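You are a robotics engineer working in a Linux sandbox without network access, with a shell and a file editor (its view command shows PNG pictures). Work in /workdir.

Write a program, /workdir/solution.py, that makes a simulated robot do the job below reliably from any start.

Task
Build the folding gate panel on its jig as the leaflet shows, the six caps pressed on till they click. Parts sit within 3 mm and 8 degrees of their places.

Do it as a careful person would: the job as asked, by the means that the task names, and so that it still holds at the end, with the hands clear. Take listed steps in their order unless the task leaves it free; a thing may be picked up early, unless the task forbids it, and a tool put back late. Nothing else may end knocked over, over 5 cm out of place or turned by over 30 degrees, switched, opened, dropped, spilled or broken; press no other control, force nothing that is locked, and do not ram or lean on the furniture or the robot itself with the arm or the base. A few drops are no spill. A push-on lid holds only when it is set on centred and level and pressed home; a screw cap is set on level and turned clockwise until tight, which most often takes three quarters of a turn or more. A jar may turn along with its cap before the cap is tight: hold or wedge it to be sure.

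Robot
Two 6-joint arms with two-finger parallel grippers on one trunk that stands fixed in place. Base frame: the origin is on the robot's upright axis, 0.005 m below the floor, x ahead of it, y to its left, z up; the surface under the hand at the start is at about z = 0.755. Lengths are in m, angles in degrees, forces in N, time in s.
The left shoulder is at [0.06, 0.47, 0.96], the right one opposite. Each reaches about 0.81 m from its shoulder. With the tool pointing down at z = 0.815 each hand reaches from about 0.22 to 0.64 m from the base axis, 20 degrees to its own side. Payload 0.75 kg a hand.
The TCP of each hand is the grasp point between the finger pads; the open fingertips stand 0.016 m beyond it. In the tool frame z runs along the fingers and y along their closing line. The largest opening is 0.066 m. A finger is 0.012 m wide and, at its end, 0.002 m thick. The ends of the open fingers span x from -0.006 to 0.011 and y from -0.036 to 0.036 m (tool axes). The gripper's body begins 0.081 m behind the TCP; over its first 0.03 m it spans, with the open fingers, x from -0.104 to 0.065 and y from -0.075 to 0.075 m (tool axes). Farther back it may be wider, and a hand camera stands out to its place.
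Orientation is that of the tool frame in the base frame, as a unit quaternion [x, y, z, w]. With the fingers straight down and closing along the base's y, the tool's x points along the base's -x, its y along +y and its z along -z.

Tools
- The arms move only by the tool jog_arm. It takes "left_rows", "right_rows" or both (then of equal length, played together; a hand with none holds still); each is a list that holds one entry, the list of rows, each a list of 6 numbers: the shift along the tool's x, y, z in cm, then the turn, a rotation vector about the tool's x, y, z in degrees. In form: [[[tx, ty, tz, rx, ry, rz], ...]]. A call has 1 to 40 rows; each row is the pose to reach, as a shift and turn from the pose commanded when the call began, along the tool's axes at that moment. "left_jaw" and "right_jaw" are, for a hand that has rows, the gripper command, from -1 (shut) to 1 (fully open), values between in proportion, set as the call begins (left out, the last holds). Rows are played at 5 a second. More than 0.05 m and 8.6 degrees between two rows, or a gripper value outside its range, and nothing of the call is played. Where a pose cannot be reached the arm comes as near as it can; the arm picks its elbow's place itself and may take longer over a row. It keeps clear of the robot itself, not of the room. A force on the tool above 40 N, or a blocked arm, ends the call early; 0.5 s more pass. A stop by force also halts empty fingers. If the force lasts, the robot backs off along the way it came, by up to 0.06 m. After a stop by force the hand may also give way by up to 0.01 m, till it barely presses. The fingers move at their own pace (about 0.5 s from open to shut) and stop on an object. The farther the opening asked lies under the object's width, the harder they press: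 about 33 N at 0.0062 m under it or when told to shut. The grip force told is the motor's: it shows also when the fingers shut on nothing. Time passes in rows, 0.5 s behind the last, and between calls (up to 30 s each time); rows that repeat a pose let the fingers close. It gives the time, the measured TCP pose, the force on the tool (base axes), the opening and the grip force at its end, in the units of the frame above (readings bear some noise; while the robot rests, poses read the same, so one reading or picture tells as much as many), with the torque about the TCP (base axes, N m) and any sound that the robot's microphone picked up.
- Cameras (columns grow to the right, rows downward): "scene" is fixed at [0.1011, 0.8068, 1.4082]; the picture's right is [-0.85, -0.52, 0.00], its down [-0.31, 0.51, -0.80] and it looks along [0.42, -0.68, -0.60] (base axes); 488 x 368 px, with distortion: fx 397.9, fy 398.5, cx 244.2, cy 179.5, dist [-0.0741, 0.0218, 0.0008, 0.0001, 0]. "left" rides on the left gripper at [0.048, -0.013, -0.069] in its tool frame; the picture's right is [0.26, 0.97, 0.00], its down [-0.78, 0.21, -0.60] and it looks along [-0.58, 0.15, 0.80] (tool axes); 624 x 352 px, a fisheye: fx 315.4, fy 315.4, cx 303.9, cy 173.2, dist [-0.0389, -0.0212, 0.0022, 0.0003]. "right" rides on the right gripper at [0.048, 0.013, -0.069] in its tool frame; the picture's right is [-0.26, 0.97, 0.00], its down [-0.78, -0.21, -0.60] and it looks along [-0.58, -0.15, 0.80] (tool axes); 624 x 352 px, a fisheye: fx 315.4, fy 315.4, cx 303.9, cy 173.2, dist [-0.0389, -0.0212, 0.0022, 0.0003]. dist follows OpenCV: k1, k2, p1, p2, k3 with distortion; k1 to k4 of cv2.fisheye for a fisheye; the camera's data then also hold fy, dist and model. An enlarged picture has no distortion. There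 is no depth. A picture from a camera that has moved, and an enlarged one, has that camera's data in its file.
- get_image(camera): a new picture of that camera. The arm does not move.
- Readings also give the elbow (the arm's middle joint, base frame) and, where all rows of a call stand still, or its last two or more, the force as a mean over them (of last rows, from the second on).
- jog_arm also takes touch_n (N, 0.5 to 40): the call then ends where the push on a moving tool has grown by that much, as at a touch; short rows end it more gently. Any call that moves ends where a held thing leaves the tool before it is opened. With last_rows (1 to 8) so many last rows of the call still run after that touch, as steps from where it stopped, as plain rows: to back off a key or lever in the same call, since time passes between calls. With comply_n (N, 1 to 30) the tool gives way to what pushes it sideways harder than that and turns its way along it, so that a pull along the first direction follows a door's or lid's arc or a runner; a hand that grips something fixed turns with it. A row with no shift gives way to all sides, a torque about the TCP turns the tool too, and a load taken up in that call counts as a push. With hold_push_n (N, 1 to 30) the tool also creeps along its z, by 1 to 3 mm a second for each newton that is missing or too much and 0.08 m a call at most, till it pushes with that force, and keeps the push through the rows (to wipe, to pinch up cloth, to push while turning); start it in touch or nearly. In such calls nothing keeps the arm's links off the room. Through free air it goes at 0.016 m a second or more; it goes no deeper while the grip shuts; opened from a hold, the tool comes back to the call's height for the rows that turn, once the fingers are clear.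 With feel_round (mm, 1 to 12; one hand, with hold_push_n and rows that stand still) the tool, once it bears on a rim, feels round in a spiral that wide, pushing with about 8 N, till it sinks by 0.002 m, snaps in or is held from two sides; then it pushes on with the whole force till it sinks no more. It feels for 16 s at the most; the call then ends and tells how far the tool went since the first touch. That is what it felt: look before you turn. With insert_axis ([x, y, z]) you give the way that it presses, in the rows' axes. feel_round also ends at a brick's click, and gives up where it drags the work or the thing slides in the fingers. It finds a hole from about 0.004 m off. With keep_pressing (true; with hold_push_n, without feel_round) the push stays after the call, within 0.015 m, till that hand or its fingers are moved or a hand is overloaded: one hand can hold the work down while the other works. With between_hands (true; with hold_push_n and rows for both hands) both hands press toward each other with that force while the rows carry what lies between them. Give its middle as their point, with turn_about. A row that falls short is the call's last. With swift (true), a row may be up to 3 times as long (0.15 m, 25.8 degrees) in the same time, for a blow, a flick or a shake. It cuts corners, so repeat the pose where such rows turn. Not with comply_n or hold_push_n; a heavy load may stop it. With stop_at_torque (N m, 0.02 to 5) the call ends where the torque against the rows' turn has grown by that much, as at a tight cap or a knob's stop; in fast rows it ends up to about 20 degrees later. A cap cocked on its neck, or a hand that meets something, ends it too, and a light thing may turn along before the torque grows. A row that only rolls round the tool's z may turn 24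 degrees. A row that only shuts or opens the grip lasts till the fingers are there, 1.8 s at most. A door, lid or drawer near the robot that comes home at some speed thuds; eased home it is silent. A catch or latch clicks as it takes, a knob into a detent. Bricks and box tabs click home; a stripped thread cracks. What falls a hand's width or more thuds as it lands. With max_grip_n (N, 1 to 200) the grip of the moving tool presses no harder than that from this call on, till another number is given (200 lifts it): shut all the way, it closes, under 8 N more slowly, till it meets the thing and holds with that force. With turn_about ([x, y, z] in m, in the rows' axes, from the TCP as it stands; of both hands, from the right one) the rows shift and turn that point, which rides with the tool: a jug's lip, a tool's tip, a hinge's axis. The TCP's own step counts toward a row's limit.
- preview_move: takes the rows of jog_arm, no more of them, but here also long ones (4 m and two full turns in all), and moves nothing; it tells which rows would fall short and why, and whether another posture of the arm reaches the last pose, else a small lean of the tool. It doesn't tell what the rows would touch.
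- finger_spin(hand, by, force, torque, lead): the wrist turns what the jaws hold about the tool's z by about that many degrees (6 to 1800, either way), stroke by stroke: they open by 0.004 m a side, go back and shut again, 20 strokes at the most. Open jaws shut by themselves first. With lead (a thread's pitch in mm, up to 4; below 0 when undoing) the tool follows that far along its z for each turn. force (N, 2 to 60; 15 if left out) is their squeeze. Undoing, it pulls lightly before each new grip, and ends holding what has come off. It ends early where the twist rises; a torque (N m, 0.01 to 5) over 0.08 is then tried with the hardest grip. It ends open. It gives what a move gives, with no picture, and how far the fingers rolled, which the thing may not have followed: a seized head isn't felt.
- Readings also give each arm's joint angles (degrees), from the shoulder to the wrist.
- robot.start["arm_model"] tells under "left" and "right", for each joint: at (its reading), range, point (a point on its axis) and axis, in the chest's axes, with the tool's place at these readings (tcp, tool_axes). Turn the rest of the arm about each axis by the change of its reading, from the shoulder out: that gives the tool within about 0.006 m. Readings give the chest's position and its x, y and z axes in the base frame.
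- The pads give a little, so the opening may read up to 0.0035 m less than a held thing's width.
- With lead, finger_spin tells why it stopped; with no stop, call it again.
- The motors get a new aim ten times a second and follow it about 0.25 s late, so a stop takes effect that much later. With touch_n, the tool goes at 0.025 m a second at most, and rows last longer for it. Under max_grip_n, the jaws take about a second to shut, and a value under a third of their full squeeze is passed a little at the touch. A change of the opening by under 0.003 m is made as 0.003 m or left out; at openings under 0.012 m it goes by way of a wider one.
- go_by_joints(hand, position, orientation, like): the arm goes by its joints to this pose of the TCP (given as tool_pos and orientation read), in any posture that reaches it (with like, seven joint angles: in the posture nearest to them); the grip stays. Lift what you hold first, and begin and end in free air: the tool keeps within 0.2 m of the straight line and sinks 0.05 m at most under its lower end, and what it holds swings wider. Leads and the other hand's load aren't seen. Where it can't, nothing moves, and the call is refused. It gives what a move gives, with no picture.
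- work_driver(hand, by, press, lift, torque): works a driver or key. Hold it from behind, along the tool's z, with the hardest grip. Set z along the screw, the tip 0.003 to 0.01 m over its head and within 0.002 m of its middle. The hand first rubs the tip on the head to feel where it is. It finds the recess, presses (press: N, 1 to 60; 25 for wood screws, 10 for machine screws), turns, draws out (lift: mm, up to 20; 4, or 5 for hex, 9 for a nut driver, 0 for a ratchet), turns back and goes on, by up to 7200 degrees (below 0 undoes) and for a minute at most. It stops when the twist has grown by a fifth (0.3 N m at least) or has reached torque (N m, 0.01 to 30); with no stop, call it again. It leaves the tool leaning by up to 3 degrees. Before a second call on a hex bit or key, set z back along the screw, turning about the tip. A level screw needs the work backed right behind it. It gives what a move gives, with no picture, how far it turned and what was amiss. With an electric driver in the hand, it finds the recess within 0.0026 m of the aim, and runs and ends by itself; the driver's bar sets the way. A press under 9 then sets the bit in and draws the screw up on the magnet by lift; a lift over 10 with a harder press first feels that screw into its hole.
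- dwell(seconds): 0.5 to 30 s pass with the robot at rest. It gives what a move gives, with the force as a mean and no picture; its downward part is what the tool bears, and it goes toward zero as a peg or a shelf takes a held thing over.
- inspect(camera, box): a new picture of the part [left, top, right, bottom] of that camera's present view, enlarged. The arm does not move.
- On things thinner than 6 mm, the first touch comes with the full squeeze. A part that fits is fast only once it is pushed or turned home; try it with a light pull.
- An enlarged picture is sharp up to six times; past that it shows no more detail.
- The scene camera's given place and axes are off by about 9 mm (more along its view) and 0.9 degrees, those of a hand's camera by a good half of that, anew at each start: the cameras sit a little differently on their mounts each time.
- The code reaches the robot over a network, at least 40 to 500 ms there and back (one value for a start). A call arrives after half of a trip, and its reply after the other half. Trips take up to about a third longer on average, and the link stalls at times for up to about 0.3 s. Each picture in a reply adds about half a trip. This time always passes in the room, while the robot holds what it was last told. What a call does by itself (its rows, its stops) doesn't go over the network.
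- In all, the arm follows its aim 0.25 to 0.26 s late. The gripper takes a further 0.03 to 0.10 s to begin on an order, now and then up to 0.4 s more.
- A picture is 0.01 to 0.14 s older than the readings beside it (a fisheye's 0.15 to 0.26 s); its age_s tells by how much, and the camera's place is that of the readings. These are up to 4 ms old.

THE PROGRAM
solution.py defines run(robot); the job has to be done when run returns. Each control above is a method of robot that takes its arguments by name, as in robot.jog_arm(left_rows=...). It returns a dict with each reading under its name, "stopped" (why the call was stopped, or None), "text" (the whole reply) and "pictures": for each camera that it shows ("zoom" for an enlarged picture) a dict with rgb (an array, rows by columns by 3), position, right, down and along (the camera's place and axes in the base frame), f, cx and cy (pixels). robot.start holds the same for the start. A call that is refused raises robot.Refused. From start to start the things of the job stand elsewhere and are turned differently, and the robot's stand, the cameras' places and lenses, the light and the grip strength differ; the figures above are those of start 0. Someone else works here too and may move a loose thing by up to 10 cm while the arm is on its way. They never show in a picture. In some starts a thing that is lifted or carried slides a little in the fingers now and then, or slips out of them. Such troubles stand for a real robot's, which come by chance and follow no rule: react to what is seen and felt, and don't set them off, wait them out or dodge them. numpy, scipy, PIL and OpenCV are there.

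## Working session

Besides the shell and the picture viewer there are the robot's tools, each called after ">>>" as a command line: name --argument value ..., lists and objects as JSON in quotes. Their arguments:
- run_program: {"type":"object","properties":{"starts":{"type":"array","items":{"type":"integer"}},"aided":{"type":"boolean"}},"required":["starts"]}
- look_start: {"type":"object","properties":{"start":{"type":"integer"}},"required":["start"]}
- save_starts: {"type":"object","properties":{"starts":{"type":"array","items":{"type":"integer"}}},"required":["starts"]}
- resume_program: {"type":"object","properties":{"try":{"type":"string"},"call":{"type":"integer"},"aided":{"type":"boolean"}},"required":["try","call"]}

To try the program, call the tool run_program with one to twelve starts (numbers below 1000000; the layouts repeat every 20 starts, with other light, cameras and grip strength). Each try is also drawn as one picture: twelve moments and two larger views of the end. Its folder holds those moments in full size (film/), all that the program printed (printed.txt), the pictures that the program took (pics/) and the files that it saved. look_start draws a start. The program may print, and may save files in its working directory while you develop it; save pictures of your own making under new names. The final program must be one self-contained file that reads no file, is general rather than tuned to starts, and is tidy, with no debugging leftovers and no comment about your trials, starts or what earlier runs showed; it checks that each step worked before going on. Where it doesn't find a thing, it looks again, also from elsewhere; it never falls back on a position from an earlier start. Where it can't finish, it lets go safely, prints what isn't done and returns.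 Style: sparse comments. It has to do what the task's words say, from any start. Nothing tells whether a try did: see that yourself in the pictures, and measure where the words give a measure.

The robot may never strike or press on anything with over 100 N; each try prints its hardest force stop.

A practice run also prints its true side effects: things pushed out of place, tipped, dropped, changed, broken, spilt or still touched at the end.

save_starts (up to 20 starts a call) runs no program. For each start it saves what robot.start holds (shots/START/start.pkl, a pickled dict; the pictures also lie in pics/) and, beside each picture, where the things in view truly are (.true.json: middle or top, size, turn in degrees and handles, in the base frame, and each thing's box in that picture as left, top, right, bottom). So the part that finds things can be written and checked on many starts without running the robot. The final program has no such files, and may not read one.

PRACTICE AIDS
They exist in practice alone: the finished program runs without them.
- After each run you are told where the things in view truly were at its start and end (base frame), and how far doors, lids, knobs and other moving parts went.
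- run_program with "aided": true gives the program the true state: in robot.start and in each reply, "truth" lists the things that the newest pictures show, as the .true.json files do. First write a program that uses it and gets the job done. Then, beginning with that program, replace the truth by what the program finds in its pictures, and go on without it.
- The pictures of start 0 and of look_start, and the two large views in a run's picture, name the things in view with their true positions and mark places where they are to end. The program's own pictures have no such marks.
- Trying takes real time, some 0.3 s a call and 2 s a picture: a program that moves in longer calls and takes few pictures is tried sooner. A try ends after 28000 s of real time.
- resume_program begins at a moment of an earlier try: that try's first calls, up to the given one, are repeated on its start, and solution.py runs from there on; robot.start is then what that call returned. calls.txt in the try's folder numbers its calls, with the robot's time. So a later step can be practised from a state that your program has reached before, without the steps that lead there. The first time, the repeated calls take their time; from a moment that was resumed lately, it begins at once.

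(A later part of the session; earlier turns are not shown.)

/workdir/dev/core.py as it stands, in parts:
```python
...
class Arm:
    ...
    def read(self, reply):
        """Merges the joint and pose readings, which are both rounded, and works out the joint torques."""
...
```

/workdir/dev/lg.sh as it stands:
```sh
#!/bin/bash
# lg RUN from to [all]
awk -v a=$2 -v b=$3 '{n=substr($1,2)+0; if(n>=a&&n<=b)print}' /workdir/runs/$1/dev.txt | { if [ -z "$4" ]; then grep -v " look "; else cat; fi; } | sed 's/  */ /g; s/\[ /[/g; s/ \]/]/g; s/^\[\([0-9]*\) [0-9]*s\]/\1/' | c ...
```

```bash
cd /workdir && cat > /tmp/st.py <<'E'
import glob,re,numpy as np
np.set_printoptions(precision=1,suppress=True,linewidth=200)
def nums(s): return np.array(re.findall(r'-?\d+\.\d*',s),float)
sl=[];pr=[]
for d in sorted(glob.glob('/workdir/runs/04[0-9]_*')+glob.glob('/workdir/runs/03[2-9]_*')+glob.glob('/workdir/runs/051_*')):
    try: L=open(d+'/dev.txt').read().splitlines()
    except: continue
    seen=None
    for i,l in enumerate(L):
        if 'SEEN' in l: seen=nums(l.split('SEEN')[1])
        if 'SLIDE' in l:
            nx=next((nums(x.split('SEEN')[1]) for x in L[i+1:i+8] if 'SEEN' in x),np.full(6,np.nan))
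            sl.append((d[14:],l.split()[0],seen[[2,5]].max(),abs(seen[[0,1,3,4]]).max(),nums(l)[-1],nx[[2,5]].max()))
        if 'PLAN press' in l:
            P=[];ok=False
            for x in L[i+1:]:
                if 'PLAN' in x: break
                if 'PRESS' in x: P.append(nums(x.split('PRESS')[1]))
                if 'snap' in x: ok=True
            if P: P=np.array(P); pr.append((d[14:],l.split()[0],l.split('tilt')[1].split()[0],ok,np.hypot(P[:,0],P[:,1])))
for s in sorted(sl,key=lambda s:s[2]): print('%s %s high %.1f side %.1f push %.1f -> %.1f'%s) if s[2]>3.5 or s[4]>6 else None
print(len(sl),sum(s[5]<-2.4 for s in sl))
for p in pr:
    if not p[3] or p[4].max()>2.5: print(*p)
print(len(pr),sum(p[3] for p in pr))
E
python /tmp/st.py
```

```text
044_start30004 [100 high -2.0 side 0.8 push 6.8 -> -2.0
046_start40009 [148 high -2.0 side 2.5 push 7.7 -> -1.2
044_start30004 [103 high -2.0 side 2.2 push 7.4 -> -6.2
035_start20002 [182 high -1.6 side 2.6 push 6.4 -> -1.6
035_start20004 [178 high -1.6 side 0.7 push 7.0 -> -5.8
035_start20002 [185 high -1.6 side 2.2 push 8.1 -> -1.6
046_start40009 [145 high -1.6 side 2.3 push 7.2 -> -2.0
046_start40009 [94 high -1.4 side 2.5 push 11.5 -> -1.8
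046_start40009 [91 high -1.3 side 2.6 push 8.8 -> -1.4
041_start29 [291 high -1.3 side 1.9 push 11.3 -> -1.6
046_start40009 [88 high -1.3 side 1.2 push 8.5 -> -1.3
035_start20002 [179 high -1.2 side 1.2 push 8.0 -> -1.6
041_start29 [288 high -1.2 side 2.0 push 8.2 -> -1.3
033_start100 [157 high -1.2 side 2.2 push 9.7 -> -1.4
032_start100 [168 high -1.1 side 2.0 push 9.6 -> -1.2
041_start29 [285 high -1.0 side 1.3 push 6.7 -> -1.2
035_start20006 [135 high -1.0 side 2.3 push 6.3 -> -1.0
035_start20006 [138 high -1.0 side 2.4 push 8.7 -> -1.0
051_start701258 [206 high -0.9 side 0.5 push 7.2 -> -4.4
032_start100 [199 high -0.9 side 0.7 push 7.8 -> -1.0
033_start100 [151 high -0.9 side 0.8 push 7.4 -> -1.3
032_start100 [205 high -0.9 side 2.3 push 10.6 -> -1.1
044_start30017 [140 high -0.8 side 2.5 push 10.2 -> -1.6
044_start30017 [137 high -0.7 side 2.3 push 7.7 -> -0.8
032_start100 [162 high -0.7 side 0.7 push 7.3 -> -0.8
033_start100 [139 high -0.6 side 2.4 push 9.8 -> -0.7
033_start100 [133 high -0.5 side 0.8 push 6.1 -> -0.6
035_start20001 [167 high -0.4 side 11.2 push 9.1 -> -6.8
044_start30004 [193 high -0.4 side 0.9 push 6.7 -> -0.6
041_start454 [53 high -0.2 side 2.0 push 6.9 -> 0.1
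033_start102 [270 high -0.1 side 0.9 push 6.5 -> 0.1
044_start30017 [118 high -0.1 side 2.7 push 14.8 -> -0.3
044_start30002 [175 high -0.1 side 1.4 push 6.1 -> -0.8
033_start102 [97 high -0.0 side 2.5 push 15.5 -> -0.4
044_start30017 [115 high 0.1 side 2.7 push 11.8 -> -0.1
044_start30017 [112 high 0.1 side 1.5 push 9.7 -> 0.1
046_start30004 [129 high 0.1 side 2.7 push 8.6 -> 0.2
041_start454 [56 high 0.1 side 1.8 push 10.0 -> 0.4
046_start30004 [126 high 0.2 side 2.8 push 6.3 -> 0.1
033_start102 [94 high 0.2 side 2.4 push 12.3 -> -0.0
049_start50001 [146 high 0.2 side 0.8 push 9.3 -> -4.7
033_start102 [91 high 0.3 side 1.1 push 9.4 -> 0.2
035_start20003 [152 high 0.4 side 3.7 push 12.6 -> 0.3
033_start100 [175 high 0.5 side 2.9 push 17.0 -> 0.4
051_start700504 [124 high 0.6 side 1.4 push 6.7 -> 0.9
033_start102 [197 high 0.7 side 2.8 push 19.2 -> 0.7
047_start50002 [158 high 0.7 side 2.2 push 10.3 -> 0.8
047_start50002 [180 high 0.8 side 3.3 push 12.1 -> -1.4
035_start20006 [103 high 0.8 side 0.9 push 6.5 -> 1.0
047_start50002 [161 high 0.8 side 2.4 push 11.6 -> 0.7
051_start700504 [127 high 0.9 side 3.0 push 8.6 -> 1.0
033_start100 [172 high 0.9 side 3.1 push 11.7 -> 0.5
041_start454 [97 high 0.9 side 3.8 push 7.1 -> 0.9
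035_start20006 [109 high 1.0 side 2.5 push 11.8 -> 0.8
051_start700504 [130 high 1.0 side 2.6 push 9.8 -> 1.1
035_start20006 [106 high 1.0 side 2.4 push 8.0 -> 1.0
033_start102 [194 high 1.2 side 2.9 push 14.1 -> 0.7
047_start50002 [177 high 1.3 side 3.2 push 11.1 -> 0.8
051_start700504 [155 high 1.6 side 5.0 push 7.0 -> 1.1
051_start700504 [211 high 1.6 side 4.3 push 6.8 -> 1.2
051_start700504 [205 high 1.6 side 2.3 push 8.7 -> 1.9
033_start102 [179 high 1.8 side 5.0 push 15.5 -> 1.6
051_start700504 [208 high 1.9 side 3.1 push 7.5 -> 1.6
033_start102 [191 high 2.2 side 1.6 push 6.9 -> 1.2
047_start50002 [174 high 2.6 side 1.4 push 11.5 -> 1.3
033_start118 [340 high 2.7 side 5.1 push 11.7 -> 2.4
033_start102 [176 high 2.8 side 2.9 push 15.3 -> 1.8
033_start102 [173 high 2.9 side 2.2 push 9.3 -> 2.8
033_start118 [337 high 3.0 side 4.7 push 9.7 -> 2.7
032_start105 [109 high 3.5 side 2.5 push 6.7 -> 3.3
051_start701258 [257 high 6.2 side 7.4 push 10.2 -> 7.2
051_start701258 [280 high 8.7 side 9.8 push 21.5 -> 7.9
051_start701258 [274 high 8.8 side 11.0 push 10.4 -> 8.8
051_start701258 [277 high 8.8 side 10.4 push 14.3 -> 8.7
051_start701258 [362 high 8.9 side 0.8 push 13.3 -> 9.8
051_start701258 [444 high 9.7 side 6.9 push 14.6 -> 5.4
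051_start701258 [438 high 9.7 side 1.6 push 12.9 -> 13.8
051_start701258 [251 high 12.7 side 1.3 push 13.8 -> 12.8
051_start701258 [254 high 12.8 side 5.5 push 12.2 -> 6.2
051_start701258 [441 high 13.8 side 3.2 push 16.3 -> 9.7
220 43
051_start700120 [856 45 False [3.5 7.7]
32 31
```

```bash
cd /workdir && cat runs/04[4-9]_*/dev.txt runs/051_*/dev.txt | grep TROUBLE | cut -d' ' -f4- | cut -c1-60 | sort | uniq -c | sort -rn | head -40; bash dev/lg.sh 051_start700504 110 225 | grep "SETTLED\|SEEN\|SLIDE\|PLAN\|DONE" | cut -c1-120 | head -60
```

```text
     25 stopped in row 9 (right hand): the force on the tool passed 
     19 the cap is not where it should be
     18 the spacer is not where it should be
     18 no spare spacer is to be seen
     17 the spacer does not lie as it should
     17 the fingers do not get round the spacer
     16 the spacer is not to be made out in the fingers
     16 no arm can bring a spacer to its place
     15 the cap lies another way round
      9 the post is not where it should be
      7 the post slipped out
      5 the post does not lie as it should
      3 the riveted slat slipped out
      3 no arm can bring a cap to its place
      2 the spacer lies another way round
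      2 the right arm cannot reach there
      2 the post lies on its side
      2 the fingers do not get round the post
      1 the post does not go on
      1 the post cannot be set down as it is held
      1 the plain slat does not lie as it should
      1 the plain slat does not go on
      1 the fingers missed the plain slat
      1 the fingers do not get round the cap
      1 the cap does not lie as it should
      1 the cap did not click
      1 stopped in row 9 (left hand): the force on the tool passed i
      1 stopped in row 4 (right hand): the force on the tool passed 
119 SETTLED [-0.31 -0.48 -0.26 -0.59 -0.48 0.92] play 0.00
123 SEEN [1.37 -1.19 -3.29 -0.13 -1.16 0.63]
124 SLIDE [0. 2.5] [0.94 -2.85 1.53 -0.49 -2.79 6.83] push 6.74
126 SEEN [0.52 -2.98 -4.26 -0.03 -2.92 0.89]
127 SLIDE [-0.01 2.02] [0.82 -2.91 0.22 -1.61 -2.79 7.27] push 8.63
129 SEEN [-0.19 -2.57 -4.95 0. -2.49 0.98]
130 SLIDE [-0.01 1.95] [0.38 -2.77 0.86 -0.34 -2.69 6.93] push 9.85
132 SEEN [-0.41 -2.42 -5.31 0.22 -2.32 1.14]
146 SETTLED [1.44 -0.44 1.41 -0.49 -0.44 0.56] play 0.88
151 SEEN [2.78 -0.32 -3.72 -0.47 -0.26 1.41]
152 SLIDE [0.03 3.77] [4.71 -2.42 1.69 -1.4 -2.26 8.58] push 2.55
154 SEEN [4.96 -2.54 -3.44 -1.34 -2.43 1.58]
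155 SLIDE [0.09 3.84] [7.53 -3.07 1.73 -0.5 -2.87 8.28] push 7.02
157 SEEN [7.79 -2.37 -3.75 -0.6 -2.2 1.14]
158 SLIDE [0.14 4.23] [7.88 -2.71 2.41 -0.42 -2.54 7.19] push -1.95
160 SEEN [7.97 -2.81 -3.65 -0.55 -2.64 1.05]
169 SETTLED [0.08 -0.34 1.04 0.01 -0.33 -1.68] play 0.16
174 SEEN [0.33 -3.64 -7.73 0.01 -3.46 1.01]
175 SLIDE [-0.01 1.] [-0.43 -0.9 -2.58 -1.02 -0.81 3.54] push -0.99
177 SEEN [-0.4 -0.87 -8.32 -0.88 -0.73 -0.61]
178 SLIDE [-0.01 2.63] [0.07 -2.63 -2.76 -0.85 -2.49 5.15] push 0.87
180 SEEN [-0.07 -2.63 -8.26 -0.52 -2.51 -1.12]
181 SLIDE [-0.01 2.49] [0.54 -3.27 -3.08 -0.44 -3.04 6.7] push 3.55
183 SEEN [-0.26 -3.26 -9.31 -0.16 -3.07 -0.4]
189 SETTLED [0.87 -0.24 0.52 0.63 -0.23 -0.83] play 0.06
193 SEEN [1.92 -1.07 -1.41 0.34 -1.07 -1.62]
199 SETTLED [0.06 -0.3 0.97 0.85 -0.29 -0.36] play 0.04
204 SEEN [2.27 -0.81 -2.14 1.28 -0.78 1.64]
205 SLIDE [-0. 2.06] [3.26 -2.71 2.51 2.19 -2.59 9.83] push 8.73
207 SEEN [3.12 -1.96 -2.45 1.88 -1.92 1.95]
208 SLIDE [-0. 2.6] [3.89 -3.46 3.7 3.26 -3.43 7.38] push 7.54
210 SEEN [4.27 -4.22 -2.61 3.2 -4.18 1.58]
211 SLIDE [-0. 1.] [4.87 -3.35 2.95 3.62 -3.29 8.35] push 6.79
213 SEEN [4.76 -3.78 -1.86 3.5 -3.76 1.21]
218 SETTLED [-0.59 -0.65 -0.61 -0. -0.65 -0.7] play 0.67
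223 SEEN [0.26 0.21 -5.8 1.03 0.22 -5.29]
```

```bash
cd /workdir && wc -l src/*.py && cat src/f_task.py
```

```text
   311 src/a_geo.py
   239 src/b_vis.py
   317 src/c_arm.py
   492 src/d_map.py
   262 src/e_plan.py
   558 src/f_task.py
  2179 total


# ---------------------------------------------------------------- the job

# Aims toward the shoulder and across. A part that bears on a pin drifts outward, so they begin on the near side.
SEARCH = np.array([[0.4, 0], [0.9, 0], [0.4, 1.1], [0.4, -1.1], [-0.7, 0], [1.8, 0], [0.4, 0]])
HANDY, FAR = 660.0, 705.0


class Slot:
    """A place in the panel: a nest for a post, or the pins (post, end) that a part goes on."""

    def __init__(self, kind, height, *pins):
        self.kind, self.height, self.pins = kind, height, pins
        self.mouth = NEST_TOP - DECK if kind == 'post' else PIN_TOP - height
        self.part, self.done, self.heard, self.failures = None, False, False, 0

    def fill(self, part, clicked=False):
        self.part, part.slot, self.done = part, self, self.kind != 'cap' or clicked


def leaflet():
    lower, upper = POST_TOP, POST_TOP + LAYER
    return [[Slot('post', 0.0, (post, 0)) for post in (-1, 1, 0)],
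            [Slot('spacer', lower, pin) for pin in ((-1, 1), (1, -1))],
            [Slot('riveted slat', lower, (post, -1), (post + 1, 1)) for post in (-1, 0)],
            [Slot('plain slat', upper, (post, 1), (post + 1, -1)) for post in (-1, 0)],
            [Slot('spacer', upper, pin) for pin in ((-1, -1), (1, 1))],
            [Slot('cap', upper + LAYER, pin) for pin in itertools.product((-1, 0, 1), (-1, 1))]]


def key_points(kind):
    return np.array([[0, -HOLE_Y, 0], [0, HOLE_Y, 0]] if is_bar(kind) else [[0.0, 0, 0]])


def perches(kind, mouth):
    """The ways in which a bar may lie at its seat without being in it."""
    pitches = spin('x', np.array([-mouth, mouth]) / (2 * HOLE_Y))
    return [*raised(pitches, mouth / 2), shift(z=mouth), *on_its_side(kind)]


class Job(Bench):
    def __init__(self, robot):
        super().__init__(robot)
        self.steps, self.drags = leaflet(), []

    def post(self, number):
        return next(slot.part for slot in self.steps[0] if slot.pins[0][0] == number)

    def pin(self, post, end):
        """The foot of the post under a pin."""
        feet = apply(self.post(post).pose, [[0, -PIN_Y, 0], [0, PIN_Y, 0]])
        return max(feet, key=lambda foot: end * foot @ self.jig.pose[:3, 1])

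    def guides(self, slot):
        return [self.post(post) for post, end in slot.pins if end]

    def seat(self, slot):
        if slot.kind == 'post':
            return self.jig.pose @ shift(PITCH * slot.pins[0][0], 0, DECK)
        pins = np.array([self.pin(*pin) for pin in slot.pins])
        along = pins[-1] - pins[0]
        return level(*pins.mean(0)[:2], TABLE_Z + DECK + slot.height, np.arctan2(-along[0], along[1]))

    def find(self, arm, part, doubt):
        before = part.pose
        if not self.follow(arm, part, doubt):
            self.lose(part)
            raise Trouble(f'the {part.kind} is not where it should be')
        if norm(untwist(inv(before) @ part.pose)[3:]) > 20 * DEG:
            raise Trouble(f'the {part.kind} lies another way round')

    def lose(self, part):
        self.bodies.remove(part)
        if part.slot:
            part.slot.part, part.slot.done = None, False
        self.leads.append(part.place[:2])

    def grasp(self, part, arm, grip):
        kind = part.kind
        for opening in (OPEN, AJAR):
            space = Space(self, part, opening)
            (cost,), (stance,), (lift,) = space.options(arm, part.pose, 'take', grip[None])
            if np.isfinite(cost):
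                break
        where = inv(part.pose) @ raised(part.pose @ stance @ grip, lift)

        def goal(height):
            return raised(part.pose @ where, height)
        arm.jaw = 50.0
        self.travel(arm, self.above(arm, goal(0.0), 70))
        self.find(arm, part, 4)
        clear = apply(part.pose, part.solids[0].points)[:, 2].max() - apply(goal(0.0), space.hand)[:, 2].min() + 6
        arm.jaw = opening
        arm.glide(goal(clear), 12, poised=True)
        self.find(arm, part, 2)
        if part.kind != kind:
            raise Trouble('the slat is of the other sort')
        part.failures += 1
        for attempt in range(3):
            if attempt:
                arm.glide(raised(arm.pose(), clear), 6)
            arm.settle(goal(clear), TIPS, 2.5 if opening == OPEN and not attempt else 1.0, 4)
            arm.glide(goal(2.5), 6, poised=True)
            arm.settle(goal(0.0), TIPS, 1.0, 0.8, tries=6)
            if lift > 3 and arm.push < 1.5:
                # A thin part that lies flat is best taken with the fingertips on its support.
                arm.nudge(arm.best_shift(goal(-1.2), TIPS, 1.0)[0], free=False)
            miss = arm.misses(goal(0.0), TIPS)[0]
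            DEV.say('TAKE miss', miss, 'push', arm.push, 'lift', lift)  # DEV
            if norm(miss[:2]) < 2.8 and miss[2] < 2 + attempt:
                break
        else:
            raise Trouble(f'the fingers do not get round the {kind}')
< truncated lines 189-314 >
...0, 0.8):
            if turn is not None:
                self.hover(arm, self.seat(slot)[:3, 3], 200, turn)
            if self.in_place(arm, slot, part, strict=not turn):
                return
        if part.slot or part.match < 0.5:
            self.lose(part)
        raise Trouble(f'the {part.kind} does not lie as it should')

    def let_go(self, arm, opening=OPEN):
        if arm.held:
            arm.held.pose, arm.held.rides = arm.pose() @ arm.hold, False
        arm.held = None
        arm.set_jaw(opening, rows=2)
        self.rise(arm, 45.0, 8)
        arm.set_jaw(50.0)

    def fell_into_place(self, slot):
        """Fills a slot with a loose or lost spacer or cap if a look shows it on that very pin. Tells whether it did."""
        if is_bar(slot.kind) or slot.part:
            return False
        part = Body(slot.kind, self.seat(slot))
        loose = [p for p in self.spare(slot.kind) if not p.toppled and norm((p.place - part.place)[:2]) < 8]
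        if loose or slot.failures and self.lacking(slot.kind):
            arm = self.watch(part.place)
            bodies, self.bodies = self.bodies, [body for body in self.bodies if body not in loose] + [part]
            if self.in_place(arm, slot, part):
                slot.fill(part)
            else:
                self.bodies = bodies
        return bool(slot.part)

    def check_beneath(self, slot):
        """Makes sure that a spacer is still there before it is covered."""
        for below in itertools.chain(*self.steps):
            if (below.kind == 'spacer' and below.pins[0] in slot.pins and below.height + LAYER == slot.height
                    and all(part.beyond(below.part.place) > 8 for part in self.spare(slot.kind))):
                self.confirm(self.watch(below.part.place, -0.4), below, below.part)

    def bring_in_reach(self, kind):
        """Fetches a part from farther off than the arms reach. Tells whether it could try."""
        far = sorted((p for p in self.spare(kind) if self.way_in(p.place)[1] > FAR and not p.toppled),
                     key=lambda p: self.way_in(p.place)[1])
        if far and kind == 'post':
            self.rake(far[0])
            return True
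        self.daring = 2 * DEG
        return any(self.draw_nearer(board, part.place) for part in far[-1:] for board in self.all('jig', 'tray')
                   if board.bears(part))

    def carry(self, slot):
        """Brings one part to a slot, or a stage nearer to it. One that lies in the way there comes first."""
        spares, seat = self.spare(slot.kind), self.seat(slot)
        spares = [part for part in spares if norm(part.place - seat[:3, 3]) < 25] or spares
        try:
            part, arm, grip, rest = plan(self, spares, seat)
        except NoWay:
            if self.bring_in_reach(slot.kind):
                return
            for part in spares:
                self.lose(part)
            raise
        if arm.seen_at is None:
            return self.ready(arm)
        if part.toppled and by_the_pin(grip):
            return self.roll_up(part, arm, grip)
        if rest is None:
            self.check_beneath(slot)
        self.take(part, arm, grip)
        if rest is not None:
            return self.lay(arm, rest)
        clicked = False
        for _ in range(3):
            self.put(arm, lambda: self.seat(slot), slot.mouth, self.guides(slot))
            if slot.kind != 'cap':
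                break
            clicked, sank = arm.press(arm.hold[:3, 3], 31, 4.5)
            # A cap that binds is set on anew. One that slides up between the fingers is left to the fingertips.
            if arm.clicked or sank > 3.3:
                break
        self.let_go(arm)
        slot.heard = arm.clicked
        if clicked:
            part.pose = self.seat(slot)
        else:
            self.confirm(arm, slot, part)
        slot.fill(part, clicked)
        DEV.say('DONE', slot.kind, slot.pins)  # DEV

    def roll_up(self, post, arm, grip):
        """Tips a fallen post on to its foot by a pin. It is not lifted, since it would swing round that pin."""
        self.grasp(post, arm, grip)
        for pose in rolled(arm.pose() @ arm.hold, np.array([20, 45, 65]) * DEG):
            arm.glide(raised(pose @ inv(arm.hold), 2.0), 6)
        self.let_go(arm)
        self.lose(post)

    def way_in(self, place):
        """The direction from a place to the nearest shoulder, and how far off that is."""
        way = (SHOULDER[self.nearest_arm(place).hand] - place) * [1, 1, 0]
        return way / norm(way), norm(way)

    def rake(self, post):
        """Draws a post nearer that lies out of reach, with the hole of a slat slipped over its pin."""
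        pin = min(([0, y, PIN_TOP - 10] for y in (-PIN_Y, PIN_Y)), key=lambda p: self.way_in(apply(post.pose, p))[1])
        inward, distance = self.way_in(apply(post.pose, pin))
        pull, slats = shift(*inward * np.clip(distance - HANDY, 50, 150)), self.spare('slat')
        if not slats:
            raise Trouble('no slat is at hand to reach the post with')

        def seat(yaw):
            return level(*apply(post.pose, pin), yaw) @ shift(y=HOLE_Y)
        planner = Planner(self, slats[0])
        yaw = min(np.arctan2(-inward[0], inward[1]) + np.arange(-60, 61, 5) * DEG,
                  key=lambda yaw: (planner.costs(seat(yaw), 'fit') + planner.costs(pull @ seat(yaw), 'lay')).min())
        slat, arm, grip, rest = plan(self, slats, seat(yaw))
        home = slat.pose
        self.take(slat, arm, grip)
        if rest is None:
            self.put(arm, lambda: seat(yaw), 10.0, [post])
            post.pose = pull @ post.pose
            self.lose(post)
            arm.glide(pull @ arm.pose(), 6)
            self.rise(arm, 40.0, 8)
        self.lay(arm, home if rest is None else rest)

    def drag(self, arm, board, where, moved):
        """Slides a board, and all that lies on it, over the table."""
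        opening, width, within = (GAPING, 29, 12) if board is self.jig else (OPEN, 11, 5)
        arm.jaw = 50.0
        self.travel(arm, self.above(arm, board.pose @ where, 60))
        if not self.look_over(arm, arm.views(WIDE, NARROW)) or board.astray:
            raise Trouble(f'the {board.kind} is not where it should be')
        arm.jaw = opening
        for goal in raised(board.pose @ where, np.array([opening - 12, 0.0])):
            arm.glide(raised(goal, 2.0), 8, poised=True)
            arm.settle(goal, TIPS, 1.5)
        arm.set_jaw(0.0, rows=2)
        hold = inv(board.pose) @ arm.pose()
        goal = board.pose @ moved @ hold
        try:
            if abs(arm.opening - width) > 3:
                raise Trouble(f'the fingers got no hold on the {board.kind}')
            arm.glide(goal, 5)
            for _ in range(3):
                DEV.say('  DRAG', arm.misses(goal, TIPS)[0], arm.opening)  # DEV
                if norm(arm.misses(goal, TIPS)[:, :2]) > within:
                    arm.nudge(arm.best_shift(goal, TIPS)[0], free=False)
            arm.glide(arm.pose())
        finally:
            pose = arm.pose() @ inv(hold)
            moved = level(*pose[:2, 3], TABLE_Z, yaw_of(pose)) @ inv(board.pose)
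            for body in [body for body in self.bodies if board.bears(body)]:
                body.pose = moved @ body.pose
            self.let_go(arm, opening)
            self.inspect(board.place[:2])

    def move_board(self, board, place, shortfall):
        """Moves a board a little for the sake of the work at a place. Tells whether it did."""
        if any(home.kind == board.kind and norm(home.place - board.place) > 80 for _, _, home in self.drags):
            return False
        arm = self.nearest_arm(place)
        self.ready(arm)
        handle, moved, where = plan_drag(self, arm, board, small_moves(self, board, shortfall))
        self.drags.append((arm, handle, Body(board.kind, board.pose)))
        self.drag(arm, board, where, moved)
        return True

    def draw_nearer(self, board, place):
        def shortfall(pose):
            return self.way_in(apply(pose @ inv(board.pose), place))[1] - FAR + 15
        return self.way_in(place)[1] > FAR and self.move_board(board, place, shortfall)

    def make_room(self, kind):
        """Moves a board away from a part that has fallen down beside it. Tells whether it did."""
        for board, part in itertools.product(self.all('tray') + [self.jig], self.spare(kind)):
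            if -6 < board.beyond(part.place) < 22 and part.place[2] < TABLE_Z + DECK + 2:
                self.lose(part)
                return self.move_board(board, part.place, lambda pose: 45 - Body(board.kind, pose).beyond(part.place))
        return False

    def put_boards_back(self):
        while self.drags:
            arm, handle, home = drag = self.drags.pop()
            for board in self.all(home.kind):
                back = untwist(inv(board.pose) @ motion(board, home) @ board.pose)
                if norm(back[:3]) > 12 and norm(back[3:]) < 45 * DEG:
                    moves = [(handle, raised(twist(share * back), 3.0), 60 * (1 - share)) for share in (1, 0.7, 0.4)]
                    _, moved, where = plan_drag(self, arm, board, moves)
                    self.drags.append(drag)
                    self.drag(arm, board, where, moved)
                    self.drags.pop()

    def press_home(self, slot):
        """Presses on a cap with the shut fingertips till it clicks."""
        cap = slot.part
        arm, where, point = plan_press(self, cap)

        def goal(height):
            return raised(cap.pose @ where, height), point[None]
        arm.jaw = 50.0
        self.travel(arm, self.above(arm, goal(0.0)[0], 30))
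        if not self.in_place(arm, slot, cap):
            return self.confirm(arm, slot, cap)
        arm.jaw = 0.0
        arm.glide(goal(6.0)[0], 6, poised=True)
        arm.settle(*goal(4.0), 1.3, 2.0)
        arm.clicked = slot.heard
        for height in (0.0, -2.5):
            if arm.push < 1.5:
                arm.nudge(arm.best_shift(*goal(height))[0], free=False)
                DEV.say('  DOWN %.1f' % height, arm.misses(*goal(0.0)).ravel(), 'push', arm.push)  # DEV
        heard = arm.clicked
        clicked, sank = arm.press(point, 37.5 if slot.failures < 2 else 48, 7)
        # A click that came without a push counts once the cap has borne a whole push in silence.
        if clicked or heard and sank < 5:
            slot.done, cap.pose = True, level(*cap.place[:2], self.seat(slot)[2, 3])
        slot.heard = arm.clicked
        self.rise(arm, 45.0, 12)
        arm.jaw = 50.0
        if not slot.done:
            raise Trouble('the cap did not click')

    def lay_down(self, arm):
        """Gets rid of a part after a mishap: at a free place, or else on what lies under it."""
        part = arm.held
        part.failures += 1
        space = Space(self, part)
        try:
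            self.rise(arm)
            tools = stances(part.kind)[0] @ inv(arm.hold)
            attitudes = headings(part.kind) @ LEANING if part.kind == 'spacer' else on_its_side(part.kind)
            poses = [pose @ attitude for pose in rests(self, part) for attitude in (np.eye(4), *attitudes)]
            rest = min(poses, default=part.pose, key=lambda pose: space.rate(arm, pose @ tools, 4)[0].min()
                       + norm(pose[:3, 3] - part.place) / 200 + RELAY * (pose[2, 2] < 0.99))
            self.lay(arm, rest)
        finally:
            if arm.holding:
                points = apply(arm.pose(), np.r_[space.hand, apply(arm.hold, part.solids[0].points)])
                arm.glide(raised(arm.pose(), 1 + (space.relief.under(points) - points[:, 2]).max()), 8)
                self.let_go(arm)
                self.lose(part)

    def empty_hands(self):
        for arm in self.arms:
            part = arm.held
            if arm.holding:
                self.lay_down(arm)
            elif arm.jaw < 50:
                if part:
                    part.pose = arm.pose() @ arm.hold
                    self.lose(part)
                self.let_go(arm)

    def next_slot(self, step):
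        """Caps go on the loose spacers first, and far places come while there is room to lay parts down on the way."""
        tray = next(self.all(tray)[0] for tray in TRAYS if step[0].kind in STOCK[tray])
        shoulder = SHOULDER[self.nearest_arm(tray.place).hand]
        loose = [slot.pins for slot in self.steps[-2]]
        return max([slot for slot in step if not slot.done],
                   key=lambda slot: (-(slot.failures // 3), bool(slot.part), slot.pins in loose,
                                     norm(self.seat(slot)[:3, 3] - shoulder)))

    def work_on(self, step):
        self.empty_hands()
        if any(self.fell_into_place(slot) for slot in step):
            return
        if not any(slot.part and not slot.done for slot in step):
            self.survey(step[0].kind)
        DEV.checkpoint(self)  # DEV
        slot = self.next_slot(step)
        try:
            if slot.failures % 3 == 2 and (self.make_room(slot.kind)
                                           or self.draw_nearer(self.jig, self.seat(slot)[:3, 3])):
                slot.failures += 1
            elif slot.part:
                self.press_home(slot)
            elif not self.fell_into_place(slot):
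                self.carry(slot)
        except Trouble:
            slot.failures += 1
            raise

    def build(self):
        """Always works on the first step of the leaflet that is not done."""
        tries, last = [10 + 5 * len(step) for step in self.steps], None
        while to_do := [k for k, step in enumerate(self.steps) if not all(slot.done for slot in step)]:
            step = self.steps[to_do[0]]
            if not tries[to_do[0]]:
                raise Trouble(f'a {step[0].kind} could not be fitted')
            tries[to_do[0]] -= 1
            try:
                self.work_on(step)
            except Trouble as trouble:
                if str(trouble) != last:
                    print(f'Trying again: {trouble}.')
                last = str(trouble)
                DEV.say('TROUBLE', trouble)  # DEV
                self.mishaps += [arm.pose() for arm in self.arms if arm not in self.parked]

    def withdraw(self):
        parking = [lambda arm=arm: self.park(arm) for arm in self.arms]
        for step in [self.empty_hands, self.put_boards_back] * 4 + [self.empty_hands] + parking:
            try:
                step()
            except Trouble as trouble:
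                print(f'While withdrawing: {trouble}.')


def run(robot):
    job = Job(robot)
    try:
        job.build()
    except Trouble as trouble:
        print(f'Giving up: {trouble}.')
    job.withdraw()
    left = [slot.kind for slot in itertools.chain(*job.steps) if not slot.done]
    print('Not fitted: ' + ', '.join(f'{left.count(kind)} x {kind}' for kind in PARTS if kind in left)
          if left else 'The panel is built and all six caps have clicked.')
```

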